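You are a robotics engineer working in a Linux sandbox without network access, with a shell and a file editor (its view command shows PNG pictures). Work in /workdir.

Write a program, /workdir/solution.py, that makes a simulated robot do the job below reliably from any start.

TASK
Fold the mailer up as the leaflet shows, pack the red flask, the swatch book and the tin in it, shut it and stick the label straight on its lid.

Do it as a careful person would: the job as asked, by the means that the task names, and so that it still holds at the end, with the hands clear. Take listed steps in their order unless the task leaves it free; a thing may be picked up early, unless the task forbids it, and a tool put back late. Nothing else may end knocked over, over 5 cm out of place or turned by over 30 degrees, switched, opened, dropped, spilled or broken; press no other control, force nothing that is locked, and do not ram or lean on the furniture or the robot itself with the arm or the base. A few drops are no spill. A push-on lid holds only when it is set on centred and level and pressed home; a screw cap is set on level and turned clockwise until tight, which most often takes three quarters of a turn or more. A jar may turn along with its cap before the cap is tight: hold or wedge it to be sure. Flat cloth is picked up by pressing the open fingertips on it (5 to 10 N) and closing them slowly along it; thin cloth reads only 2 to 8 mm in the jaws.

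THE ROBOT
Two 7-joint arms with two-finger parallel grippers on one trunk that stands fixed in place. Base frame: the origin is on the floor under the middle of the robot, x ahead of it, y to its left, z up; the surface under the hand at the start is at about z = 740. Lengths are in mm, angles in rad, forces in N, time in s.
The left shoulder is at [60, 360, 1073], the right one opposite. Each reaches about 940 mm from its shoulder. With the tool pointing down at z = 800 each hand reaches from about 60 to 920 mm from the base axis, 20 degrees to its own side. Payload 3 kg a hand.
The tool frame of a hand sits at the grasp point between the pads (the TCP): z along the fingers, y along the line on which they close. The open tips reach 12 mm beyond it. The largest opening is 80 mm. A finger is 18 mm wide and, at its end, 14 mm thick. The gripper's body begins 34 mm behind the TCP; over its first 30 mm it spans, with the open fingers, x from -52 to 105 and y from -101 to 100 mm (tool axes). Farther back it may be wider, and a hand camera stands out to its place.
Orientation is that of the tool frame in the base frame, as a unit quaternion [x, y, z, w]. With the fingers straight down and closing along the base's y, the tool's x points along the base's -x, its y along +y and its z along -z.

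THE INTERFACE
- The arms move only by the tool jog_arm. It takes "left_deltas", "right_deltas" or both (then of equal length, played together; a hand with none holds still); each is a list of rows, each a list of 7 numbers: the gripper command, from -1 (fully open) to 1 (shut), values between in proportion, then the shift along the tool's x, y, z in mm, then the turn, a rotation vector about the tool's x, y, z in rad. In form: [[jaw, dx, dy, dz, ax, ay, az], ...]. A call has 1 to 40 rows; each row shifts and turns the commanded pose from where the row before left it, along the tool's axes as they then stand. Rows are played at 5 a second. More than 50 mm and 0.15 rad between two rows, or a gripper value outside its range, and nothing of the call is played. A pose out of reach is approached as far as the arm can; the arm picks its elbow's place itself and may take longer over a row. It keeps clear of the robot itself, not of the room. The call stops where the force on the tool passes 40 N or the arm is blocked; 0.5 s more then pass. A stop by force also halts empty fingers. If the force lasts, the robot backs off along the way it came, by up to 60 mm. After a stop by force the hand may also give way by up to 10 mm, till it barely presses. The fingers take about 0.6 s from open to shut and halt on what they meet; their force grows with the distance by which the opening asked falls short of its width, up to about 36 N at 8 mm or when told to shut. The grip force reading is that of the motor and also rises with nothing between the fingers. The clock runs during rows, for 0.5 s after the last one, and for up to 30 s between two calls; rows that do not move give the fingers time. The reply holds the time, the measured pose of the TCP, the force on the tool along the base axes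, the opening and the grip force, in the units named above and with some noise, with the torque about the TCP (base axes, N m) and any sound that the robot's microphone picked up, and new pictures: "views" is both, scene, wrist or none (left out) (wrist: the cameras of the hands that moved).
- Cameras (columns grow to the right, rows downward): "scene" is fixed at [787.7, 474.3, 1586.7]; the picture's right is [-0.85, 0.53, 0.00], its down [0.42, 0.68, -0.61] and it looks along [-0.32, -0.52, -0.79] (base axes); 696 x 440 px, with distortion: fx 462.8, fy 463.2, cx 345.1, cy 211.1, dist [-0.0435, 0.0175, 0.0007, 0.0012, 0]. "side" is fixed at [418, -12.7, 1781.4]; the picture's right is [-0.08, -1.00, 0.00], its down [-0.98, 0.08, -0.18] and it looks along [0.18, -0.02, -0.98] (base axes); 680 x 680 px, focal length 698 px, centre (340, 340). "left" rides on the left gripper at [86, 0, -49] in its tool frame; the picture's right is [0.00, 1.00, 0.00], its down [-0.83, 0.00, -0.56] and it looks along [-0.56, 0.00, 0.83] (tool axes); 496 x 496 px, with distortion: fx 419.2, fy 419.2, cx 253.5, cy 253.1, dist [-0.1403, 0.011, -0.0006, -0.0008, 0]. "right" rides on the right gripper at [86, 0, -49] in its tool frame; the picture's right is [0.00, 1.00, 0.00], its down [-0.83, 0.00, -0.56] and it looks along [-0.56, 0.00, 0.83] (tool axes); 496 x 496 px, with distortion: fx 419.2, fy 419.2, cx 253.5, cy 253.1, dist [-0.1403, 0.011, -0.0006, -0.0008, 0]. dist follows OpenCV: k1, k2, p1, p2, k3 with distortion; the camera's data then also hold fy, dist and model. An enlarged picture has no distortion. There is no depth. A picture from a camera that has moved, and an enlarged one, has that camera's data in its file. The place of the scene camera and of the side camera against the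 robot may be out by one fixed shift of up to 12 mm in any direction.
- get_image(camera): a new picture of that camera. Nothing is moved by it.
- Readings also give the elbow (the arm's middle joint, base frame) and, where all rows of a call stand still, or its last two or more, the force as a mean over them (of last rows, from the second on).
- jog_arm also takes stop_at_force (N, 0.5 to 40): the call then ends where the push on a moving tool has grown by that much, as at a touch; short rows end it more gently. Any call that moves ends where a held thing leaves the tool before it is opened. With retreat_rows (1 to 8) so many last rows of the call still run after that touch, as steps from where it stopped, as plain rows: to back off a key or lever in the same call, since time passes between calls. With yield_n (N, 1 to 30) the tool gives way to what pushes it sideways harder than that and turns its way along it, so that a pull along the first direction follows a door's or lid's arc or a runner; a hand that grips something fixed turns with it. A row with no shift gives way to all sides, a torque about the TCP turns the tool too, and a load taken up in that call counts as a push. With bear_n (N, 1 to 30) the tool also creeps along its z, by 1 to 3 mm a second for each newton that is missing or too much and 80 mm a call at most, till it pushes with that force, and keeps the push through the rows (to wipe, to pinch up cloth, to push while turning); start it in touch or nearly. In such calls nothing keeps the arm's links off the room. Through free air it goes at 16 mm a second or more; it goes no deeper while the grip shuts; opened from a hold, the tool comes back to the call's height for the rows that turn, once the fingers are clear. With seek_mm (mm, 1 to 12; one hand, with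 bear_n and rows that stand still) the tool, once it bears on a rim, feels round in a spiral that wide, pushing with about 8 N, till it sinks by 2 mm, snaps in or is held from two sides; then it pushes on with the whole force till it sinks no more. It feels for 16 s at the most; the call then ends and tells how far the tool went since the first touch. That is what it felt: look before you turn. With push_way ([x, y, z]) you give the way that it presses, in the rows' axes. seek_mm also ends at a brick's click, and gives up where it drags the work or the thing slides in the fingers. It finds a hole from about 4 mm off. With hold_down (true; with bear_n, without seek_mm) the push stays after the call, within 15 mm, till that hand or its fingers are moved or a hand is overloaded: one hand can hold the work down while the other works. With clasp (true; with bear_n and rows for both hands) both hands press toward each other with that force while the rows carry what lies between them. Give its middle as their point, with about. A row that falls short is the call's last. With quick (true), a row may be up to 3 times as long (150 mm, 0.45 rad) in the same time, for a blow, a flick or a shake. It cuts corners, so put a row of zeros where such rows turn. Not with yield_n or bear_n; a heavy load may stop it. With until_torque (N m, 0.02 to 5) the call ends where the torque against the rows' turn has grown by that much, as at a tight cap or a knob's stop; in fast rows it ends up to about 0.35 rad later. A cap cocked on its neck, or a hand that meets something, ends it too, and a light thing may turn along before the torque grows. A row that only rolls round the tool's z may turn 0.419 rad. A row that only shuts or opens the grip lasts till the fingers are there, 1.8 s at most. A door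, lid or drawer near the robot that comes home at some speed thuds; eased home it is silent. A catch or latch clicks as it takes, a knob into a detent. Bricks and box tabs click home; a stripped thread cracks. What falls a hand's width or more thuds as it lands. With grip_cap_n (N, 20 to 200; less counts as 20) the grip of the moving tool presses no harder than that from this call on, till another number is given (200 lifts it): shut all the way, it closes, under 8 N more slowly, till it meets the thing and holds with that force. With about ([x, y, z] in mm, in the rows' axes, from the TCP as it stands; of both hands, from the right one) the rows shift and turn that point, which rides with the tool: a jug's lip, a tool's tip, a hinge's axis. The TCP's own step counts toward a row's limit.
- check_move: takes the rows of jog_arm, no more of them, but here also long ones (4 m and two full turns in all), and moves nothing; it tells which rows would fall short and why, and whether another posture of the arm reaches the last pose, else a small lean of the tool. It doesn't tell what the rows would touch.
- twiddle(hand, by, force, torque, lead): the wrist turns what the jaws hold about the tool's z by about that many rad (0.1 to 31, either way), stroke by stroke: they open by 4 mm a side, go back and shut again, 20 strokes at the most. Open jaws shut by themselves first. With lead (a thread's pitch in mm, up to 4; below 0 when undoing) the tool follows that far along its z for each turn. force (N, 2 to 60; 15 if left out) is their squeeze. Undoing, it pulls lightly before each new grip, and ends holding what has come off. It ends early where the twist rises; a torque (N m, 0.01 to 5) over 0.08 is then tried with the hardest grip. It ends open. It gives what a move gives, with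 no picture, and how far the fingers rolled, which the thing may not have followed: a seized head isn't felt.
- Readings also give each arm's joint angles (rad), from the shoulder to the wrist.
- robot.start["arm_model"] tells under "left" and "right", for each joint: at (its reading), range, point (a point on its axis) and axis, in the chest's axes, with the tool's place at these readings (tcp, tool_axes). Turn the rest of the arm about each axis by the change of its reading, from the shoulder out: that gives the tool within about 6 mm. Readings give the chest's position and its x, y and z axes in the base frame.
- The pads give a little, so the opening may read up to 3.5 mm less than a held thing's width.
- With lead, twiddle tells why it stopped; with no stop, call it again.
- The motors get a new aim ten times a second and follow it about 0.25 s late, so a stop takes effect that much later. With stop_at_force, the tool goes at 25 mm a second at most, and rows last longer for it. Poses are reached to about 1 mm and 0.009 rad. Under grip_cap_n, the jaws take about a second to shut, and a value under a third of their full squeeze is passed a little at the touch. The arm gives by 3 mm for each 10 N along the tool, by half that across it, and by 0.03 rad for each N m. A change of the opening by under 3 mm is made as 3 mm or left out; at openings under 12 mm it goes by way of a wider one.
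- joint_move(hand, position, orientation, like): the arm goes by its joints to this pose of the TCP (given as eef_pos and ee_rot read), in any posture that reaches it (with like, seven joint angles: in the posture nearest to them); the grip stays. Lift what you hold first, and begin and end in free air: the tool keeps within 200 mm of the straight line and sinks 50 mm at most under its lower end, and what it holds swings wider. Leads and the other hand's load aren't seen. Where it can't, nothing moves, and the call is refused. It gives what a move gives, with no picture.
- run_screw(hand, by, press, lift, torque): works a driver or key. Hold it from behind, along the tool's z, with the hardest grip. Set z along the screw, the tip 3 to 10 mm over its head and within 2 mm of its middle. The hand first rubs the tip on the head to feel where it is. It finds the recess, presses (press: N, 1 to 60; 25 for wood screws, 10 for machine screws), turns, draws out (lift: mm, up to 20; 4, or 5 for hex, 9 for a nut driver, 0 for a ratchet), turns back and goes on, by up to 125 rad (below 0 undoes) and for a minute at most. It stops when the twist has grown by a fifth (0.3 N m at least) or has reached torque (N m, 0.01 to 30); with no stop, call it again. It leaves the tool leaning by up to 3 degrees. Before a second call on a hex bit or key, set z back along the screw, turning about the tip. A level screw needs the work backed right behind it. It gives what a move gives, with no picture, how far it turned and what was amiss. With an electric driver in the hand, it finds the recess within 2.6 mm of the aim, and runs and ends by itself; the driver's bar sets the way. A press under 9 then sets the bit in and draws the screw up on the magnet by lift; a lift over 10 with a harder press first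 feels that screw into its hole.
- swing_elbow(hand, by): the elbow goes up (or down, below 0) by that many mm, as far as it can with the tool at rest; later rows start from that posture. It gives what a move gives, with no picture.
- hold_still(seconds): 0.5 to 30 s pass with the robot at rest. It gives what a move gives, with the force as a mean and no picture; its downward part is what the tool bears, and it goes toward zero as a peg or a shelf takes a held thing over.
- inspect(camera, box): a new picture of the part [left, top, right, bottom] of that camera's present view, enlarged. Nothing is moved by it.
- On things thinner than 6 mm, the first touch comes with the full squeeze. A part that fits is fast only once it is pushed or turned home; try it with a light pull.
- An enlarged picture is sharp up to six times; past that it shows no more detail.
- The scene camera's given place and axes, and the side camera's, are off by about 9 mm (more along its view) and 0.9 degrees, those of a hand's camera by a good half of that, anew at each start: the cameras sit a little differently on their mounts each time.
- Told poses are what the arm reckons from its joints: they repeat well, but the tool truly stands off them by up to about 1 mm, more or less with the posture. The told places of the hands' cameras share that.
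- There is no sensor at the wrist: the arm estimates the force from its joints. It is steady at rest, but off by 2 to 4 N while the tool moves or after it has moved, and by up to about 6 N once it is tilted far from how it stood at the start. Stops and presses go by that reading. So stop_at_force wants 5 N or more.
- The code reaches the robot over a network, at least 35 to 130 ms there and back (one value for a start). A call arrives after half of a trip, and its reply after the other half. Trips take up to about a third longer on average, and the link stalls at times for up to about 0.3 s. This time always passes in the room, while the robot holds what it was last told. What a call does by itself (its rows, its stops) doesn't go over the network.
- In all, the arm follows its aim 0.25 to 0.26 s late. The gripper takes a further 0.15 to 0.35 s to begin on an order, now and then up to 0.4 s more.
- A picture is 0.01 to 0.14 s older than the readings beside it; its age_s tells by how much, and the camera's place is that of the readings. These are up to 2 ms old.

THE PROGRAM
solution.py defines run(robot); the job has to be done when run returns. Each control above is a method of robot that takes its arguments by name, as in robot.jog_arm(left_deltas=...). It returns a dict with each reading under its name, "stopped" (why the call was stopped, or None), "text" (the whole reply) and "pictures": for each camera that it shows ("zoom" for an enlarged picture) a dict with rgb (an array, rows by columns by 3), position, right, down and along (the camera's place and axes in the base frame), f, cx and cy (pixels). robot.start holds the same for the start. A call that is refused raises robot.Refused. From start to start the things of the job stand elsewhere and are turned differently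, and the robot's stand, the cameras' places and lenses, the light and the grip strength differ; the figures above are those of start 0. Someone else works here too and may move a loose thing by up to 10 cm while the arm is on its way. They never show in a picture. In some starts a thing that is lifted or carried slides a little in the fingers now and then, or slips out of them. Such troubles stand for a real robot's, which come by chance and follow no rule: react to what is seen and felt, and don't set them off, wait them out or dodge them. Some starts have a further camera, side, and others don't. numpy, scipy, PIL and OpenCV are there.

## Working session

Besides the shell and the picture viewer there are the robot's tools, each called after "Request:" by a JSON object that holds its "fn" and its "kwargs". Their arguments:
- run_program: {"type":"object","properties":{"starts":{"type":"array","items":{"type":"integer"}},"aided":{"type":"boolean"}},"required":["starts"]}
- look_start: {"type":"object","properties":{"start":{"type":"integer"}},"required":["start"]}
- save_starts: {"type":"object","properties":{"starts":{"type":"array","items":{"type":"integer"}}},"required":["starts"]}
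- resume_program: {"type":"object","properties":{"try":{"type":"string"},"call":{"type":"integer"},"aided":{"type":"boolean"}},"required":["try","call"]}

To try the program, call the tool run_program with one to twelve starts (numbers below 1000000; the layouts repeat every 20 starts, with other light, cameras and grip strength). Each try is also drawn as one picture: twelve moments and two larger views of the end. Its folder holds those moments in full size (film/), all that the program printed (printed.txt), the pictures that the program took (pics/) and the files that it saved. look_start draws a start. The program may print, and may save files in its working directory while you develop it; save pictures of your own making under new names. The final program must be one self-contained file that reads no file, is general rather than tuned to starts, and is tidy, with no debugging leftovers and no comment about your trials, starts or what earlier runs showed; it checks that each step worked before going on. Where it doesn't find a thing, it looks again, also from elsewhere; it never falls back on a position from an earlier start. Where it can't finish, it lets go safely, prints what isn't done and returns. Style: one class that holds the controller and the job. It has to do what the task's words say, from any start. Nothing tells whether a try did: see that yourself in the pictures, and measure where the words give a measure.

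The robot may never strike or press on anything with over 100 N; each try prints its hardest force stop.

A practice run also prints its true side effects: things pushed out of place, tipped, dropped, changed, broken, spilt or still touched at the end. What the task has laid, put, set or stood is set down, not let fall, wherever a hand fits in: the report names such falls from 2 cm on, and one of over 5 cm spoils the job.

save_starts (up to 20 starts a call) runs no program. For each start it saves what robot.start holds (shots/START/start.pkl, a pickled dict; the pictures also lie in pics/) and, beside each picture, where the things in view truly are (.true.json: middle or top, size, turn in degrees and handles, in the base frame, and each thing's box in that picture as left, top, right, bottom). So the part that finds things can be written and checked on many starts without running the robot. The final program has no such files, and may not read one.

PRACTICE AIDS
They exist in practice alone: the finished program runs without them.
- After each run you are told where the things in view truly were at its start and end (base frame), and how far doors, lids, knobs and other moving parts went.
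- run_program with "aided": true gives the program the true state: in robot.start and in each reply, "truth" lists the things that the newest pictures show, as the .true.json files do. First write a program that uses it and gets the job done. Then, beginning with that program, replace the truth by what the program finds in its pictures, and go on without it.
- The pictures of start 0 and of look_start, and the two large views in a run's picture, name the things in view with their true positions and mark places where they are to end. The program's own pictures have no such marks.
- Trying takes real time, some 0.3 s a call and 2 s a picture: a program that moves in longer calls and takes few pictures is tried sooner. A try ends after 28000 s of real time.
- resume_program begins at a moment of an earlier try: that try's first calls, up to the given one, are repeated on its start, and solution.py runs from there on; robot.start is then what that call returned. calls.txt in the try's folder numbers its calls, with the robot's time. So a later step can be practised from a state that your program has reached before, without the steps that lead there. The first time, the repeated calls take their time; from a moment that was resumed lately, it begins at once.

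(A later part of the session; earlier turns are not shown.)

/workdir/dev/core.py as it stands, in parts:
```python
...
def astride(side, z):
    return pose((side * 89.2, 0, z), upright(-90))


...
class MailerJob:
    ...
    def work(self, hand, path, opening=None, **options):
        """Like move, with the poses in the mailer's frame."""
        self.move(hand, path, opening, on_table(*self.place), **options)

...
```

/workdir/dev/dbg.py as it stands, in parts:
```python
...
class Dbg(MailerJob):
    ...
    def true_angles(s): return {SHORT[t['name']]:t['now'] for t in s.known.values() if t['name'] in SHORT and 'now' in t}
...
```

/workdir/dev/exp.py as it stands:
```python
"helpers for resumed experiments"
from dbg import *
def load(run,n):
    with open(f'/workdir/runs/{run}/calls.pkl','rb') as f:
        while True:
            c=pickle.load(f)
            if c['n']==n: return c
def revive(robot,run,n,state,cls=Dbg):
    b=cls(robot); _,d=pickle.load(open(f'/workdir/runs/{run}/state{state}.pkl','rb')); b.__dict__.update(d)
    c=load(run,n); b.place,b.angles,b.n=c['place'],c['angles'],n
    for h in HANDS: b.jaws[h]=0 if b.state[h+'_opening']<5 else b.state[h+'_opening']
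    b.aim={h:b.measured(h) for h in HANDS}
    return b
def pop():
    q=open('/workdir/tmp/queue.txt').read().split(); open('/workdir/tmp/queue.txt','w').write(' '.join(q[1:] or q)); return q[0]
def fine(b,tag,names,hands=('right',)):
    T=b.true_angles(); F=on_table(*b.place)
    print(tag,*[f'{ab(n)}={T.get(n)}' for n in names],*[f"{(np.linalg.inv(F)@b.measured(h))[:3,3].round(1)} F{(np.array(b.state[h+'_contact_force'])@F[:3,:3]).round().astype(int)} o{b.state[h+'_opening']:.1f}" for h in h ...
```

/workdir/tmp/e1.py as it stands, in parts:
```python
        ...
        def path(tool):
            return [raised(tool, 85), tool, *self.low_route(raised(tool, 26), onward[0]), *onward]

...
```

```bash
cd /workdir; cat src/70_plan.py src/75_items.py src/85_close.py src/90_job.py
```

```text
    # ------------------------------------------------------------------ planning

    def card_discs(self, every=5):
        """Discs along the edges of the mailer as it is folded now, in its own frame."""
        points = placed(EDGES[EDGES[:, 3] == 0][::every], (0, 0, 0), self.angles) - (0, 0, TABLE)
        return np.column_stack([points, np.full(len(points), 4)])

    def overlaps(self, spots):
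        """For each set of discs: how deep they reach into each thing and into all that is fixed."""
        x, y, height, radius = np.moveaxis(spots, -1, 0)
        rows, columns = (np.clip(np.rint((v - MAP[0, 0, k]) / CELL), 0, MAP.shape[k] - 1).astype(int)
                         for k, v in enumerate((x, y)))
        depths = {"fixed": np.where(height < 280, radius - self.room[rows, columns], -99).max(axis=-1)}
        for name, (px, py, yaw) in self.things.items():
            x0, x1, y0, y1, top = footprint(name)
            u, v = cos(yaw) * (x - px) + sin(yaw) * (y - py), cos(yaw) * (y - py) - sin(yaw) * (x - px)
            gaps = np.hypot(u, v) - x1 if name == "tin" else np.hypot(u - u.clip(x0, x1), v - v.clip(y0, y1))
            depths[name] = np.where(height < top, radius - gaps, -99).max(axis=-1)
        return depths

    def crowding(self, spots, item_cost=120, but=None):
        """What it costs to take up each set of discs: little for items, which can be put aside."""
        return sum(item_cost * (depth > -4) if name in ITEMS else 3 * (depth + 12).clip(0) ** 2
                   for name, depth in self.overlaps(spots).items() if name != but)

    def overhang(self, places, points, margin):
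        """What it costs that these points of the mailer come near the table's front edge."""
        x = shifted(np.array([(*point, 0, 0) for point in points]), places)[..., 0].min(axis=1)
        return 3 * (self.edge + margin - x).clip(0) ** 2

    def best_places(self, zone, ideal, spread):
        """Pairs of a cost and a place, turned by up to spread, for work in a zone."""
        yaws = ideal[2] + spread * np.linspace(-1, 1, 7)
        places = np.vstack([grid(np.arange(380, 681, 12), np.arange(-160, 261, 12), yaws), self.place])
        places[-1, 2] = ideal[2] + np.clip(wrap(self.place[2] - ideal[2]), -spread, spread)
        way = np.linalg.norm((places - self.place)[:, :2], axis=1) + 2 * np.abs(wrap(places[:, 2] - self.place[2]))
        costs = (self.crowding(shifted(np.vstack([zone, self.card_discs(8)]), places))
                 + self.overhang(places, grid((-93, 93), (-57, 57)), 25)
                 + 0.002 * (((places - ideal) * (1, 0.7, 5)) ** 2).sum(axis=1) + 0.2 * way + 20 * (way > 4))
        return unlike(costs, places, 40)

    def places_for_back(self, hand):
        return self.best_places(discs(BACK_ZONE), vec(470, -50 * SIDE[hand], -90 - 42 * SIDE[hand]), 33)

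    def plan_back(self):
        """The lifting hand and the place of the mailer for raising the back wall."""
        options = []
        for hand in HANDS:
            hold, lift = back_paths(SIDE[hand])
            options += [(cost, [(OTHER[hand], hold, [lift], on_table(*place))], (hand, place))
                        for cost, place in self.places_for_back(hand)]
        return self.choose(options, "there is no place for raising the back wall")

    def place_for(self, zone, works):
        """Where the mailer has to lie, with its lid away from the robot, for works in a zone."""
        return self.choose([(cost, [(*work, on_table(*place)) for work in works], place)
                            for cost, place in self.best_places(zone, WORK_PLACE, 21)],
                           "there is no place for the work")

    def way_to(self, goal):
        """Places along which the mailer gets to the goal, by way of one bend at the most."""
        goal = np.r_[goal[:2], self.place[2] + wrap(goal[2] - self.place[2])]
        spots = np.vstack([self.card_discs(8), discs(CARRY_ZONE)[::2]])
        bends = np.array([self.place + part * (goal - self.place) for part in (0.5, 0.15, 0.85)])
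        bends = (bends[:, None] + grid((0, -60, 60), (0, -60, 60, 120), (0, -30, 30))).reshape(-1, 3)
        ways = np.array([ramp([self.place, bend, goal], (10, 10)) for bend in bends])
        costs = self.crowding(shifted(spots, ways), 0) + self.overhang(ways, [(0, 0)], 50)
        lengths = np.linalg.norm(np.diff(ways, axis=1) * (1, 1, 3), axis=2).sum(axis=1)
        swept = self.crowding(shifted(spots, ways).reshape(len(ways), -1, 4))
        return ways[(costs.reshape(len(ways), -1).mean(axis=1) + swept + 0.3 * lengths).argmin()]

    def make_room(self, spots):
        """Puts aside the items that lie under these discs."""
        spots = spots.reshape(-1, 4)
        for _ in range(5):
            blocking = [name for name, depth in self.overlaps(spots).items() if name in ITEMS and depth > -3]
            if not blocking:
                return
            self.attempt(self.put_aside, max(blocking, key=lambda name: self.things[name][1]), spots)
        raise RuntimeError("there is no room on the table")

    # ------------------------------------------------------------------ handling the items

    def grasps(self, name, lean):
        """Costs and poses of the ways to take an item with the tool at that lean."""
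        (x, y, yaw), options = self.things[name], []
        for angle in range(0, 360, 30 if name == "tin" else 180):
            tool = on_table(x, y, yaw + 90 + angle) @ pose((12 * (name != "tin"), 0, GRASP_HEIGHT[name]), upright(0, lean))
            spots = hand_discs(tool, 2 * ITEMS[name][0] + 14)
            cost = sum((0.5 if other in ITEMS else 3) * max(depth + 6, 0) ** 2
                       for other, depth in self.overlaps(spots).items() if other != name)
            options.append((cost + 3 * self.card_clash(spots) ** 2 + 15 * (name == "red flask" and angle > 0)
                            + 0.05 * abs(wrap(heading(tool[:3, 0]) - 160)), tool))
        return options

    def card_clash(self, spots):
        """How deep these discs reach into the panels of the mailer that stand up."""
        card = shifted(self.card_discs(1), self.place)[0]
        gaps = np.linalg.norm(spots[:, None, :2] - card[:, :2], axis=2) - spots[:, 3:] - 4
        return max(0, -np.where(card[:, 2] > spots[:, 2:3].clip(6), gaps, 0).min())

    def pick_up(self, name, ways):
        """Takes an item just off the table in the best of the ways (cost, hand, lean, poses to carry it through).

        Returns that hand and those poses, and where the item lies in the tool's frame.
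        """
        width = 2 * ITEMS[name][0]
        self.park(*HANDS)
        for _ in range(4):
            options, grasps = [], {lean: self.grasps(name, lean) for _, _, lean, _ in ways}
            for cost, hand, lean, onward in ways:
                for clash, tool in grasps[lean]:
                    path = [raised(tool, 85), tool, *self.low_route(hand, raised(tool, 26), onward[0]), *onward]
                    options.append((cost + clash + 3 * len(path), [(hand, path)], (hand, lean, onward, path)))
            hand, lean, onward, path = self.choose(options, f"the {name} is out of reach")
            self.park(OTHER[hand])
            self.travel(hand, path, width + 14)
            likeness, place = self.spot(name, self.snap(hand), self.things[name], (30, 30))
            if likeness < LIKE - 0.12:
                self.locate([name])
                self.park(*HANDS)
                continue
            moved, self.things[name] = np.linalg.norm((place - self.things[name])[:2]), place
            if moved < 8:
                break
        else:
            raise RuntimeError(f"the {name} isn't seen well")
        tool = min((tool for _, tool in self.grasps(name, lean)), key=lambda tool: apart(tool, path[1])[1])
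        self.move(hand, raised(tool, 28), width + 14, mm=20)
        self.move(hand, tool, mm=8, wait=1)
        if abs(self.grip(hand, 0) - width) > 5:
            raise RuntimeError(f"the {name} isn't in the fingers")
        self.carry(hand, name, [raised(tool, 26)], 8)
        return hand, onward, np.linalg.inv(tool) @ on_table(*place)

    def carry(self, hand, name, path, mm):
        """Moves an item along a path and checks that it is still held."""
        self.move(hand, path, mm=mm, wait=1, loaded=True)
        if abs(self.state[hand + "_opening"] - 2 * ITEMS[name][0]) > 5:
            raise RuntimeError(f"the {name} slipped")

    def low_route(self, hand, start, goal):
        """A level way for a hand, with its lean kept, from a pose to above or below another."""
        lean = pose(rotation=upright(heading(start[:3, 0])).T @ start[:3, :3])
        route = self.route(hand, start @ lean.T, goal @ lean.T)
        return [raised(tool, start[2, 3] - tool[2, 3]) @ lean for tool in route]

    def from_shoulder(self, places):
        return np.linalg.norm(places[..., :2] - self.arms["left"]["points"][0, :2], axis=-1)

    def put_aside(self, name, spots):
        """Moves an item to a free place, away from these discs and from where the mailer will be."""
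        places = grid(np.arange(max(self.edge + 45, 300), 800, 15), np.arange(60, 560, 15), (180, 150, 120, 90))
        own = np.vstack([hand_discs(pose((0, 0, TABLE + 19), upright(0)), 70), discs([(-58, 34, -26, 26, 0)])])
        costs = self.crowding(shifted(own, places), 3000, name)
        for zone, weight in ((spots, 3), (self.future_discs(), 0.15)):
            gaps = cKDTree(zone[zone[:, 2] < 20, :2]).query(shifted(own[own[:, 2] < 20], places)[..., :2])[0]
            costs += weight * (42 - gaps.min(axis=1)).clip(0) ** 2
        costs += 0.3 * np.linalg.norm((places - self.things[name])[:, :2], axis=1) + 0.2 * (180 - places[:, 2])
        costs += 8 * (np.abs(self.from_shoulder(places) - 540) - 160).clip(0)
        ways = []
        for (cost, (x, y, yaw)), hand, lean in itertools.product(unlike(costs, places, 5), HANDS, (0, 15, -15)):
            goal = pose((x, y, TABLE + GRASP_HEIGHT[name]), upright(yaw, lean))
            ways.append((cost + 2 * abs(lean) + 30 * (hand == "right"), hand, lean, [goal, over(goal)]))
        hand, (goal, _), held = self.pick_up(name, ways)
        self.carry(hand, name, self.low_route(hand, self.aim[hand], goal), 25)
        self.carry(hand, name, [raised(goal, 6)], 8)
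        self.move(hand, goal, mm=2, wait=1)
        self.grip(hand, 2 * ITEMS[name][0] + 14)
        self.move(hand, raised(goal, 85), mm=20)
        lies = goal @ held
        self.things[name] = vec(*lies[:2, 3], heading(lies[:3, 0]))

    def future_discs(self):
        """Where the mailer and the hands are likely to need the table later on."""
        flaps = discs([(-211, 211, -62, 66, 0)])
        zones = [shifted(discs(BLANK), self.place)]
        if self.angles["back"] < 45:
            _, place = min((self.places_for_back(hand)[0] for hand in HANDS), key=lambda option: option[0])
            zones.append(shifted(discs(BLANK + BACK_ZONE), place))
        for zone in (discs(SIDE_ZONE, side) for side in (-1, 1)):
            zones.append(shifted(np.vstack([zone, flaps]), self.best_places(zone, WORK_PLACE, 21)[0][1]))
        return np.hstack(zones)[0]

    def lies_in_box(self, name):
        """Looks into the box; returns the item's X, Y and yaw there, or None."""
        frame = on_table(*self.place)
        self.travel("left", frame @ viewpoint((0, 0, 20), -90, 8, 330))
        likeness, place = self.spot(name, self.snap("left"), self.place, (75, 75), CARD)
        inside = np.r_[apply(np.linalg.inv(frame), (*place[:2], 0))[:2], place[2] - self.place[2]]
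        if likeness > LIKE - 0.1 and abs(inside[0]) < 72 and abs(inside[1]) < 35:
            return inside
        return None

    def pack(self, name):
        """Lays an item in its place in the box."""
        def at(x, z, y=-12):
            return frame @ pose((x, y, z), upright(-90))

        if self.from_shoulder(self.things[name]) < CRAMPED:
            self.put_aside(name, shifted(discs([(-260, 120, -120, 150, 0)]), self.place)[0])
        self.look(*HANDS)
        frame, (x, z), width = on_table(*self.place), PLACE_IN_BOX[name], 2 * ITEMS[name][0]
        start = apply(np.linalg.inv(frame), (*self.things[name][:2], 0))
        onward = [at(min(start[0], -230), 45, start[1]), at(-230, 45, -50), at(-200, 100, -50),
                  at(x, 100, -50), at(x, 100), at(x, 82)]
        self.pick_up(name, [(0, "left", 0, onward)])
        self.things.pop(name)
        try:
            self.carry("left", name, self.low_route("left", self.aim["left"], onward[0]) + onward[1:2], 25)
            self.carry("left", name, onward[2:], 25)
            self.carry("left", name, [at(x, z)], 6)
        except RuntimeError:
            self.withdraw()
            self.locate([name])
            raise
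        self.grip("left", width + 6)
        if name == "swatch book":
            self.move("left", [(at(x - (w - width - 6) / 2, z), w) for w in np.linspace(width + 6, 64, 8)], wait=3)
            self.move("left", at(x - 13, 50), mm=10)
            self.move("left", at(-1, 50, -8), 0, wait=3)
            self.move("left", at(-1, z, -8), mm=6)
            self.move("left", [(at(w / 8 - 1, z, -8), w) for w in np.linspace(0, 32, 8)], wait=3)
            x = 3
        self.move("left", [at(x, 50), at(x, 100), at(x, 110, -50)])
        if self.lies_in_box(name) is None:
            self.locate([name])
            raise RuntimeError(f"the {name} isn't in the box")

    # ------------------------------------------------------------------ wings, tuck and lid

    def place_box(self):
        """Sets the box where the hands reach its lid for all that is left to do."""
        self.let_go({})
        self.park(*HANDS)
        (rest, push), (lay, press) = shutting_paths(), label_paths(50)
        works = [("right", lay, [press]), ("right", tuck_path(1), [wing_path(-1)]),
                 ("left", tuck_path(-1), [wing_path(1)]), ("left", rest, [push])]
        self.set_at(self.place_for(discs(CLOSING_ZONE), works), discs(CLOSING_ZONE), {})

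    def hold_tuck(self, hand):
        self.approach(hand, tuck_path(SIDE[hand]), 70, [wing_path(-SIDE[hand])])
        self.work(hand, tuck_grip(SIDE[hand]), mm=20)
        if not 1.5 < self.grip(hand, 0) < 5:
            raise RuntimeError("the tuck isn't in the fingers")

    def bend_wing(self, hand):
        """Sweeps a wing round and pinches it against the lid."""
        side = SIDE[hand]
        self.go(hand, wing_path(side), then=[tuck_path(1)] * (hand == "left"))
        self.work(hand, [wing_push(side, 0, gap=15, radius=70), wing_push(side, 0, gap=15)])
        self.work(hand, [wing_push(side, a) for a in np.linspace(0, 130, 21)], mm=10, wait=1)
        self.work(hand, [wing_push(side, *key) for key in np.linspace((130, 40), (161, 14.4), 8)], wait=3)
        self.dwell(8)

    def release_wing(self, hand):
        side = SIDE[hand]
        self.work(hand, [wing_push(side, 161, 28)] + [wing_push(side, a) for a in np.linspace(140, 80, 7)]
                  + [wing_push(side, 80, gap=50), wing_push(side, 0, gap=15, radius=140, tilt=45, height=150)])
        self.angles[hand + " wing"] = 92

    def fold_right_wing(self):
        scan = {"right wing": range(0, 121, 15)}
        self.let_go(scan)
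        if self.angles["right wing"] < 75:
            self.park("right")
            self.hold_tuck("left")
            self.bend_wing("right")
            self.release_wing("right")
            self.grip("left", 50)
            self.work("left", tuck_grip(-1, above=55))
            self.look("left", "right", scan=scan)
        if self.angles["right wing"] < 75:
            raise RuntimeError("the right wing isn't folded")

    def fold_left_wing_and_tuck(self):
        """The left hand folds its wing and, pinching it, holds the lid for the right to fold the tuck."""
        scan = {"left wing": range(0, 121, 15), "tuck": range(0, 100, 10)}
        self.let_go(scan)
        self.park("left")
        self.hold_tuck("right")
        self.bend_wing("left")
        self.work("right", [tuck_grip(1, a) for a in np.linspace(0, 72, 16)], wait=10)
        self.work("right", [tuck_grip(1, a) for a in np.linspace(72, 34, 6)], wait=1)
        self.grip("right", 60)
        self.work("right", [tuck_grip(1, 34, 50), raised(tuck_push(34, 12)[0], 45), tuck_push(34, 12)])
        self.work("right", [tuck_push(a) for a in np.linspace(34, 122, 16)], mm=10, wait=2)
        self.dwell(8)
        self.work("right", [tuck_push(a) for a in np.linspace(122, 60, 7)] + [raised(tuck_push(60, 10)[0], 50)])
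        self.angles["tuck"] = 70
        self.release_wing("left")
        self.look("left", "right", scan=scan)
        if self.angles["left wing"] < 75 or self.angles["tuck"] < 55:
            raise RuntimeError("the left wing or the tuck isn't folded")

    def shut(self):
        """The left hand holds the box down; the right steers the tuck in and presses the lid home."""
        scan, (resting, pushing) = {"lid": range(-20, 101, 10)}, shutting_paths()
        self.look(*HANDS, scan=scan)
        self.park("right")
        self.approach("left", resting, 60, [pushing])
        self.work("left", box_rest(91, 68))
        lid = self.angles["lid"]
        self.go("right", [raised(lid_push(lid, 99, 80, 12)[0], 70), *pushing[1:]], 80)
        self.work("left", box_rest(91, 52), mm=1.5, wait=2)
        self.work("right", lid_push(lid, 99, 80, 12))
        self.work("right", [lid_push(a, np.interp(a, (0, 48), (99, 95)), 80) for a in np.linspace(lid, 48, 16)]
                  + [lid_push(48, 95, 56)], mm=12, wait=3)
        keys = [(50, 66), (56, 88), (60, 104), (63, 108), (71, 105)]
        for pair, count in zip(zip(keys, keys[1:]), (5, 5, 3, 5)):
            self.work("right", [lid_straddle(*key, 56) for key in ramp(pair, [count])], mm=5, wait=1)
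        keys = ramp([(71, 52), (78, 62), (86, 62), (91.5, 62)], (5, 4, 5))
        self.work("right", [lid_push(*key, 56) for key in keys], mm=5, wait=2)
        self.dwell(5)
        self.move("right", raised(self.aim["right"], 60), mm=20)
        self.work("left", [box_rest(91, 70), box_rest(150, 100)], mm=15)
        self.angles.update(lid=90, tuck=90)
        self.look("left", "right", scan=scan)
        if self.angles["lid"] < 84:
            raise RuntimeError("the lid isn't shut")

    # ------------------------------------------------------------------ the label

    def peel_label(self):
        """Takes the label by the end that overhangs the feeder; returns the slant of the grip."""
        def at(y, z, opening=30):
            return label_grip(slant, y, z, 40, opening)

        self.park("left")
        for view in self.outlooks("right", (*self.things["label"][:2], TABLE + 75), 10, 280, (0, 50, -50)):
            likeness, place = self.spot("label", view, self.things["label"], (110, 110))
            if likeness > LIKE - 0.05:
                self.things["label"] = place
                break
        else:
            self.locate(["label"])
            raise RuntimeError("the label isn't where it was")
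        frame, options = on_table(*place) @ pose((0, -38, 75)), []
        for slant in (50, 35, 65):
            path, (lay, press) = [at(-30, 90), at(-25, -3), at(4, 13)], label_paths(slant)
            depth = self.overlaps(hand_discs(frame @ path[1][0], 30))["fixed"]
            options.append((3 * abs(slant - 50) + 3 * max(depth + 10, 0) ** 2,
                            [("right", path, (), frame), ("right", lay, [press], on_table(*self.place))], (slant, path)))
        slant, path = self.choose(options, "the label is out of reach")
        self.travel("right", path, frame=frame)
        self.move("right", at(-25, -3), frame=frame, mm=25)
        self.move("right", at(0, -3), frame=frame, mm=8, wait=1)
        self.move("right", [at(0.5, 4), at(2, 9), at(4, 13)], frame=frame, mm=2, wait=1)
        self.move("right", [at(4, 13, w) for w in np.linspace(30, 0, 11)], frame=frame, wait=5)
        self.move("right", [at(9, 28, 0), at(20, 45, 0), at(25, 90, 0)], frame=frame, mm=3, wait=1)
        return slant

    def stick_label(self):
        """Lays the label on the lid, where the left hand holds it as the right lets go, and presses it."""
        def at(*key):
            return label_lay(slant, *key)

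        slant = self.peel_label()
        laying, pressing = label_paths(slant)
        self.go("right", laying, then=[pressing])
        self.work("right", at(21, 62, 40), mm=20)
        keys = ((21, 52, 40), (16, 45, 42), (12, 38, 46), (10.5, 31, 52), (11, 25, 58), (12.5, 22, 60))
        self.work("right", [at(*key) for key in keys], mm=2, wait=3)
        self.go("left", pressing, 0)
        self.work("left", [label_press(-10, 14, 75), label_press(14, 14, 63)], mm=20)
        self.work("left", label_press(14, 14, 55), mm=1.5, wait=3)
        self.work("right", [at(12.5, 22, 60, w) for w in np.linspace(0, 16, 5)], wait=3)
        self.work("right", [at(0, 20, 60, 16), at(-12, 20, 60, 16)], mm=2, wait=3)
        self.work("right", [at(-40, 40, 60, 16), at(-80, 120, 40, 16)], mm=12)
        self.park("right")
        for y in (-22, 0, 24):
            self.move("left", raised(self.aim["left"], 14), mm=3)
            self.work("left", label_press(22, y, 66), mm=8)
            self.work("left", label_press(22, y, 55), mm=1.5, wait=3)
        self.move("left", raised(self.aim["left"], 25), mm=3)
        self.park("left")

    # ------------------------------------------------------------------ the job

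    def attempt(self, step, *arguments):
        """Runs a step; where it goes wrong, clears the hands and has it start over from what it sees."""
        troubled, self.troubled = self.troubled, False
        for tries_left in reversed(range(self.tries)):
            try:
                step(*arguments)
                break
            except RuntimeError as trouble:
                self.report(trouble)
                self.withdraw()
                self.troubled = True
                if not tries_left:
                    raise
        self.troubled = troubled

    @staticmethod
    def report(trouble):
        print("Trouble:", trouble)

    def steps(self):
        return [("finding the things", self.survey), ("the front wall", self.fold_front),
                ("the back wall", self.fold_back), ("the left ears", self.fold_left_ears),
                ("the right side", self.fold_side, "right"), ("the left side", self.fold_side, "left"),
                ("placing the box", self.place_box), ("the right wing", self.fold_right_wing),
                ("the left wing and the tuck", self.fold_left_wing_and_tuck),
                *(("packing the " + name, self.pack, name) for name in ITEMS),
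                ("shutting the lid", self.shut), ("the label", self.stick_label)]

    def run(self):
        steps = self.steps()
        for index, (_, *step) in enumerate(steps):
            try:
                self.attempt(*step)
            except (RuntimeError, self.robot.Refused):
                self.withdraw()
                print("Not done:", ", ".join(name for name, *_ in steps[index:]))
                return
        print("The mailer is folded, packed, shut and labelled.")


def run(robot):
    MailerJob(robot).run()
```

```bash
cd /workdir; sed -n '270,284p' runs/094_start19/calls.txt | cut -c1-200; cat > solution.py <<'E'
import sys; sys.path.insert(0,'/workdir/dev')
from exp import *
def run(robot):
    w=float(pop()); print('opening',w)
    b=revive(robot,'094_start19',272,3); b.holder='left'
    N=['right wall','right top','right lining','back','right back ear']
    def f(t):
        T=b.true_angles(); a,c,d=(T[n] for n in N[:3])
        x=93.25+55*cos(a)+7*cos(a+c)+55.5*cos(a+c+d); z=1.5+55*sin(a)+7*sin(a+c)+55.5*sin(a+c+d)
        fine(b,f"{t} tab {x:.1f} {z:.1f} g{b.state['right_finger_force']:.0f}",N[:4])
    b.work('right',astride(1,30),14,wait=3); f('open')
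    b.work('right',astride(1,30),w,wait=6); f('shut')
    for z in (27,25,23,21,19,17,15,13,11):
        b.work('right',astride(1,z),mm=1,wait=2); f(z)
        if b.clicked or b.state['right_contact_force'][2]>32: break
E
echo "10 9 11" > tmp/queue.txt
```

```text
270 563.4 s jog_arm
271 564.4 s jog_arm
272 566.0 s jog_arm
273 568.8 s jog_arm
274 571.2 s jog_arm
275 573.5 s jog_arm
276 575.7 s jog_arm
277 577.7 s jog_arm
278 579.7 s jog_arm
279 581.7 s jog_arm
280 583.7 s jog_arm
281 585.7 s jog_arm
282 589.0 s jog_arm
283 591.2 s jog_arm
284 593.1 s jog_arm
```

Request:
{"fn": "resume_program", "kwargs": {"try": "094_start19", "call": 272, "aided": true}}

```text
start 19: the program crashed; ended at 566 s after 0 calls; force stops 1, the hardest at 40 N; side effects: proof box front is still touched; proof box right side is still touched; proof box right inner is still touched; picture: runs/095_start19/film.png
truly, at the start (base frame, mm): mailer middle [490.0, -49.0, 741.0], turned -105.0 degrees; red flask middle [392.0, 253.0, 749.0], turned 32.0 degrees; mailer inside top [494.0, -50.0, 743.0], turned -105.0 degrees; swatch book middle [707.0, 218.0, 748.0], turned 13.0 degrees; tin middle [562.0, 371.0, 749.0], turned 67.0 degrees; label middle [512.0, -343.0, 815.0], turned -105.0 degrees; mailer right lid wing middle [627.0, -190.0, 741.0], turned to 0.0 degrees (shut 90.0, open 0.0); mailer right back ear middle [541.0, -181.0, 741.0], turned to 0.0 degrees (shut 90.0, open 0.0); mailer lid middle [651.0, -91.0, 741.0], turned to -0.0 degrees (shut 90.0, open 0.0); mailer back wall middle [572.0, -70.0, 741.0], turned to -0.0 degrees (shut 90.0, open 0.0); mailer tuck flap middle [727.0, -110.0, 741.0], turned to -0.0 degrees (shut 90.0, open 0.0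); mailer right outer wall middle [460.0, -166.0, 741.0], turned to -0.0 degrees (shut 90.0, open 0.0); mailer right wall top middle [452.0, -196.0, 741.0], turned to 0.0 degrees (shut 90.0, open 0.0); mailer left lid wing middle [678.0, 8.0, 741.0], turned to 0.0 degrees (shut 90.0, open 0.0); mailer right inner wall middle [444.0, -225.0, 741.0], turned to 0.0 degrees (shut 90.0, open 0.0); label feeder middle [555.0, -355.0, 777.0], turned -105.0 degrees
truly, at the end (base frame, mm): mailer middle [585.0, 108.0, 742.0], turned -80.0 degrees; red flask middle [392.0, 253.0, 749.0], turned 32.0 degrees; mailer inside top [589.0, 108.0, 743.0], turned -80.0 degrees; swatch book middle [707.0, 218.0, 748.0], turned 13.0 degrees; tin middle [562.0, 371.0, 749.0], turned 67.0 degrees; label middle [512.0, -343.0, 815.0], turned -105.0 degrees; mailer right inner wall middle [600.0, 22.0, 773.0], turned to 120.5 degrees (shut 90.0, open 0.0); mailer right outer wall middle [601.0, 16.0, 769.0], turned to 90.5 degrees (shut 90.0, open 0.0); mailer right wall top middle [600.0, 19.0, 798.0], turned to 58.7 degrees (shut 90.0, open 0.0); mailer right back ear middle [636.0, 25.0, 771.0], turned to 90.0 degrees (shut 90.0, open 0.0); mailer right front ear middle [568.0, 13.0, 769.0], turned to 90.0 degrees (shut 90.0, open 0.0); mailer left front ear middle [536.0, 195.0, 769.0], turned to 78.4 degrees (shut 90.0, open 0.0); mailer front wall middle [528.0, 98.0, 769.0], turned to 87.6 degrees (shut 90.0, open 0.0); mailer left outer wall middle [564.0, 227.0, 742.0], turned to 0.5 degrees (shut 90.0, open 0.0); mailer left back ear middle [605.0, 206.0, 771.0], turned to 82.1 degrees (shut 90.0, open 0.0); mailer back wall middle [645.0, 118.0, 769.0], turned to 81.1 degrees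 (shut 90.0, open 0.0)
truly, parts that move: mailer right lid wing turns from 90 (shut) to 0 (open) degrees: 0 at the start, 0 to 0.1 on the way, 0.1 at the end; mailer right back ear turns from 90 (shut) to 0 (open) degrees: 0 at the start, -10.3 to 139.2 on the way, 90 at the end; mailer lid turns from 90 (shut) to 0 (open) degrees: -0 at the start, -13.9 to -0 on the way, -13.9 at the end; mailer back wall turns from 90 (shut) to 0 (open) degrees: -0 at the start, -0 to 86.9 on the way, 81.1 at the end; mailer tuck flap turns from 90 (shut) to 0 (open) degrees: -0 at the start, -1.1 to -0 on the way, -0.9 at the end; mailer right outer wall turns from 90 (shut) to 0 (open) degrees: -0 at the start, -0 to 90.5 on the way, 90.5 at the end; mailer right wall top turns from 90 (shut) to 0 (open) degrees: 0 at the start, 0 to 65.7 on the way, 58.7 at the end; mailer left lid wing turns from 90 (shut) to 0 (open) degrees: 0 at the start, 0 to 0.1 on the way, 0 at the end
opening 10.0
Traceback (most recent call last):
  File "solution.py", line 5, in run
    b=revive(robot,'094_start19',272,3); b.holder='left'
  File "/workdir/dev/exp.py", line 9, in revive
    b=cls(robot); _,d=pickle.load(open(f'/workdir/runs/{run}/state{state}.pkl','rb')); b.__dict__.update(d)
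                                  ~~~~^^^^^^^^^^^^^^^^^^^^^^^^^^^^^^^^^^^^^^^^^^^^^^
FileNotFoundError: [Errno 2] No such file or directory: '/workdir/runs/094_start19/state3.pkl'
```

```bash
cd /workdir; sed -i "s/272,3)/272,4)/" solution.py; echo "10 9 11" > tmp/queue.txt; ls runs/094_start19/*.pkl
```

```text
runs/094_start19/calls.pkl
runs/094_start19/state4.pkl
```

Request:
{"fn": "resume_program", "kwargs": {"try": "094_start19", "call": 272, "aided": true}}

```text
start 19: the program ran to its end; ended at 580 s after 9 calls; force stops 0; side effects: proof box front is still touched; proof box right side is still touched; proof box right roll is still touched; picture: runs/096_start19/film.png
truly, at the start (base frame, mm): mailer middle [490.0, -49.0, 741.0], turned -105.0 degrees; red flask middle [392.0, 253.0, 749.0], turned 32.0 degrees; mailer inside top [494.0, -50.0, 743.0], turned -105.0 degrees; swatch book middle [707.0, 218.0, 748.0], turned 13.0 degrees; tin middle [562.0, 371.0, 749.0], turned 67.0 degrees; label middle [512.0, -343.0, 815.0], turned -105.0 degrees; mailer right lid wing middle [627.0, -190.0, 741.0], turned to 0.0 degrees (shut 90.0, open 0.0); mailer right back ear middle [541.0, -181.0, 741.0], turned to 0.0 degrees (shut 90.0, open 0.0); mailer lid middle [651.0, -91.0, 741.0], turned to -0.0 degrees (shut 90.0, open 0.0); mailer back wall middle [572.0, -70.0, 741.0], turned to -0.0 degrees (shut 90.0, open 0.0); mailer tuck flap middle [727.0, -110.0, 741.0], turned to -0.0 degrees (shut 90.0, open 0.0); mailer right outer wall middle [460.0, -166.0, 741.0], turned to -0.0 degrees (shut 90.0, open 0.0); mailer right wall top middle [452.0, -196.0, 741.0], turned to 0.0 degrees (shut 90.0, open 0.0); mailer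 left lid wing middle [678.0, 8.0, 741.0], turned to 0.0 degrees (shut 90.0, open 0.0); mailer right inner wall middle [444.0, -225.0, 741.0], turned to 0.0 degrees (shut 90.0, open 0.0); label feeder middle [555.0, -355.0, 777.0], turned -105.0 degrees
truly, at the end (base frame, mm): mailer middle [585.0, 108.0, 742.0], turned -80.0 degrees; red flask middle [392.0, 253.0, 749.0], turned 32.0 degrees; mailer inside top [589.0, 108.0, 743.0], turned -80.0 degrees; swatch book middle [707.0, 218.0, 748.0], turned 13.0 degrees; tin middle [562.0, 371.0, 749.0], turned 67.0 degrees; label middle [512.0, -343.0, 815.0], turned -105.0 degrees; mailer right outer wall middle [601.0, 16.0, 769.0], turned to 90.2 degrees (shut 90.0, open 0.0); mailer right inner wall middle [600.0, 23.0, 772.0], turned to 109.3 degrees (shut 90.0, open 0.0); mailer right wall top middle [600.0, 19.0, 798.0], turned to 69.3 degrees (shut 90.0, open 0.0); mailer right front ear middle [568.0, 13.0, 769.0], turned to 89.7 degrees (shut 90.0, open 0.0); mailer right back ear middle [635.0, 25.0, 771.0], turned to 89.7 degrees (shut 90.0, open 0.0); mailer left front ear middle [536.0, 195.0, 769.0], turned to 78.4 degrees (shut 90.0, open 0.0); mailer front wall middle [528.0, 98.0, 769.0], turned to 87.4 degrees (shut 90.0, open 0.0); mailer left outer wall middle [564.0, 227.0, 742.0], turned to 0.5 degrees (shut 90.0, open 0.0); mailer left back ear middle [604.0, 206.0, 771.0], turned to 82.1 degrees (shut 90.0, open 0.0); mailer back wall middle [644.0, 118.0, 769.0], turned to 82.7 degrees (shut 90.0, open 0.0)
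truly, parts that move: mailer right lid wing turns from 90 (shut) to 0 (open) degrees: 0 at the start, 0 to 0.1 on the way, 0.1 at the end; mailer right back ear turns from 90 (shut) to 0 (open) degrees: 0 at the start, 0 to 90 on the way, 89.7 at the end; mailer lid turns from 90 (shut) to 0 (open) degrees: -0 at the start, -0 to -0 on the way, -0 at the end; mailer back wall turns from 90 (shut) to 0 (open) degrees: -0 at the start, -0 to 82.7 on the way, 82.7 at the end; mailer tuck flap turns from 90 (shut) to 0 (open) degrees: -0 at the start, -0 to -0 on the way, -0 at the end; mailer right outer wall turns from 90 (shut) to 0 (open) degrees: -0 at the start, -0 to 90.5 on the way, 90.2 at the end; mailer right wall top turns from 90 (shut) to 0 (open) degrees: 0 at the start, 0 to 69.3 on the way, 69.3 at the end; mailer left lid wing turns from 90 (shut) to 0 (open) degrees: 0 at the start, 0 to 0 on the way, 0 at the end
opening 10.0
open tab 80.3 5.3 g2 rwa=90.0 rt=56.9 rl=115.8 ba=81.5 [88.3 -0.3 27.4] F[-1  0  8] o14.3 
shut tab 85.8 4.6 g4 rwa=90.4 rt=59.2 rl=119.3 ba=81.8 [89.5  0.1 27. ] F[ 2 -1  8] o9.9 
27 tab 85.8 4.5 g4 rwa=90.4 rt=59.8 rl=118.8 ba=81.9 [89.6  0.1 26.9] F[ 1 -2 12] o9.7 
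25 tab 85.9 4.2 g4 rwa=90.3 rt=62.4 rl=116.4 ba=82.0 [89.5  0.3 26.6] F[ 2 -3 15] o9.9 
23 tab 85.6 3.9 g5 rwa=90.2 rt=65.3 rl=113.4 ba=82.2 [89.5  0.4 26.4] F[ 3 -5 20] o10.1 
21 tab 85.5 3.6 g6 rwa=90.2 rt=68.3 rl=110.4 ba=82.5 [89.4  0.5 26.1] F[ 4 -7 24] o10.3 
19 tab 85.4 3.5 g6 rwa=90.2 rt=69.0 rl=109.7 ba=82.6 [89.4  0.6 26. ] F[ 5 -6 26] o10.3 
17 tab 85.3 3.5 g7 rwa=90.2 rt=69.2 rl=109.4 ba=82.7 [89.3  0.7 25.9] F[ 6 -8 30] o10.3 
15 tab 85.3 3.5 g7 rwa=90.2 rt=69.3 rl=109.3 ba=82.7 [89.1  0.9 25.9] F[  7 -10  34] o10.6
```

Request:
{"fn": "resume_program", "kwargs": {"try": "094_start19", "call": 272, "aided": true}}

```text
start 19: the program ran to its end; ended at 584 s after 12 calls; force stops 0; side effects: proof box front is still touched; proof box right side is still touched; proof box right inner is still touched; proof box right roll is still touched; picture: runs/097_start19/film.png
truly, at the start (base frame, mm): mailer middle [490.0, -49.0, 741.0], turned -105.0 degrees; red flask middle [392.0, 253.0, 749.0], turned 32.0 degrees; mailer inside top [494.0, -50.0, 743.0], turned -105.0 degrees; swatch book middle [707.0, 218.0, 748.0], turned 13.0 degrees; tin middle [562.0, 371.0, 749.0], turned 67.0 degrees; label middle [512.0, -343.0, 815.0], turned -105.0 degrees; mailer right lid wing middle [627.0, -190.0, 741.0], turned to 0.0 degrees (shut 90.0, open 0.0); mailer right back ear middle [541.0, -181.0, 741.0], turned to 0.0 degrees (shut 90.0, open 0.0); mailer lid middle [651.0, -91.0, 741.0], turned to -0.0 degrees (shut 90.0, open 0.0); mailer back wall middle [572.0, -70.0, 741.0], turned to -0.0 degrees (shut 90.0, open 0.0); mailer tuck flap middle [727.0, -110.0, 741.0], turned to -0.0 degrees (shut 90.0, open 0.0);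 mailer right outer wall middle [460.0, -166.0, 741.0], turned to -0.0 degrees (shut 90.0, open 0.0); mailer right wall top middle [452.0, -196.0, 741.0], turned to 0.0 degrees (shut 90.0, open 0.0); mailer left lid wing middle [678.0, 8.0, 741.0], turned to 0.0 degrees (shut 90.0, open 0.0); mailer right inner wall middle [444.0, -225.0, 741.0], turned to 0.0 degrees (shut 90.0, open 0.0); label feeder middle [555.0, -355.0, 777.0], turned -105.0 degrees
truly, at the end (base frame, mm): mailer middle [585.0, 109.0, 742.0], turned -80.0 degrees; red flask middle [392.0, 253.0, 749.0], turned 32.0 degrees; mailer inside top [589.0, 110.0, 743.0], turned -80.0 degrees; swatch book middle [707.0, 218.0, 748.0], turned 13.0 degrees; tin middle [562.0, 371.0, 749.0], turned 67.0 degrees; label middle [512.0, -343.0, 815.0], turned -105.0 degrees; mailer right outer wall middle [602.0, 17.0, 769.0], turned to 90.4 degrees (shut 90.0, open 0.0); mailer right inner wall middle [601.0, 23.0, 773.0], turned to 118.9 degrees (shut 90.0, open 0.0); mailer right wall top middle [602.0, 20.0, 798.0], turned to 60.7 degrees (shut 90.0, open 0.0); mailer right front ear middle [569.0, 14.0, 769.0], turned to 89.9 degrees (shut 90.0, open 0.0); mailer right back ear middle [637.0, 27.0, 771.0], turned to 89.9 degrees (shut 90.0, open 0.0); mailer left front ear middle [535.0, 196.0, 769.0], turned to 78.4 degrees (shut 90.0, open 0.0); mailer front wall middle [529.0, 98.0, 769.0], turned to 87.4 degrees (shut 90.0, open 0.0); mailer left outer wall middle [563.0, 228.0, 742.0], turned to 0.5 degrees (shut 90.0, open 0.0); mailer left back ear middle [604.0, 207.0, 771.0], turned to 82.1 degrees (shut 90.0, open 0.0); mailer back wall middle [645.0, 120.0, 769.0], turned to 82.1 degrees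 (shut 90.0, open 0.0)
truly, parts that move: mailer right lid wing turns from 90 (shut) to 0 (open) degrees: 0 at the start, 0 to 0.1 on the way, 0.1 at the end; mailer right back ear turns from 90 (shut) to 0 (open) degrees: 0 at the start, 0 to 90 on the way, 89.9 at the end; mailer lid turns from 90 (shut) to 0 (open) degrees: -0 at the start, -0 to -0 on the way, -0 at the end; mailer back wall turns from 90 (shut) to 0 (open) degrees: -0 at the start, -0 to 82.1 on the way, 82.1 at the end; mailer tuck flap turns from 90 (shut) to 0 (open) degrees: -0 at the start, -0 to -0 on the way, -0 at the end; mailer right outer wall turns from 90 (shut) to 0 (open) degrees: -0 at the start, -0 to 90.5 on the way, 90.4 at the end; mailer right wall top turns from 90 (shut) to 0 (open) degrees: 0 at the start, 0 to 60.7 on the way, 60.7 at the end; mailer left lid wing turns from 90 (shut) to 0 (open) degrees: 0 at the start, 0 to 0 on the way, 0 at the end
opening 9.0
open tab 80.3 5.3 g2 rwa=90.0 rt=56.9 rl=115.8 ba=81.5 [88.3 -0.3 27.4] F[-1  0  8] o14.3 
shut tab 86.7 4.4 g43 rwa=90.4 rt=60.5 rl=119.1 ba=81.9 [89.5  0.4 28.7] F[-1  0 -3] o8.8 
27 tab 86.8 4.4 g43 rwa=90.4 rt=60.4 rl=119.2 ba=82.0 [89.3  0.2 27.2] F[-2 -1 -2] o8.8 
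25 tab 86.7 4.4 g43 rwa=90.4 rt=60.4 rl=119.1 ba=82.0 [89.   0.6 26.9] F[-1 -1  3] o8.8 
23 tab 86.7 4.4 g43 rwa=90.4 rt=60.4 rl=119.1 ba=82.0 [89.   0.7 26.9] F[ 0 -4  8] o8.8 
21 tab 86.7 4.4 g43 rwa=90.4 rt=60.5 rl=119.1 ba=82.0 [89.1  1.1 27. ] F[ 1 -6 12] o8.8 
19 tab 86.7 4.4 g43 rwa=90.4 rt=60.5 rl=119.1 ba=82.0 [89.   1.3 27. ] F[ 2 -7 16] o8.8 
17 tab 86.7 4.4 g43 rwa=90.4 rt=60.5 rl=119.1 ba=82.0 [89.   1.3 27. ] F[ 2 -5 19] o8.8 
15 tab 86.7 4.4 g43 rwa=90.4 rt=60.5 rl=119.0 ba=82.0 [88.9  1.4 27. ] F[ 3 -7 23] o8.8 
13 tab 86.7 4.4 g43 rwa=90.4 rt=60.6 rl=119.0 ba=82.0 [88.9  1.5 27. ] F[ 4 -9 27] o8.8 
11 tab 86.7 4.4 g43 rwa=90.4 rt=60.7 rl=118.9 ba=82.1 [88.8  1.6 27. ] F[  5 -11  31] o8.8
```

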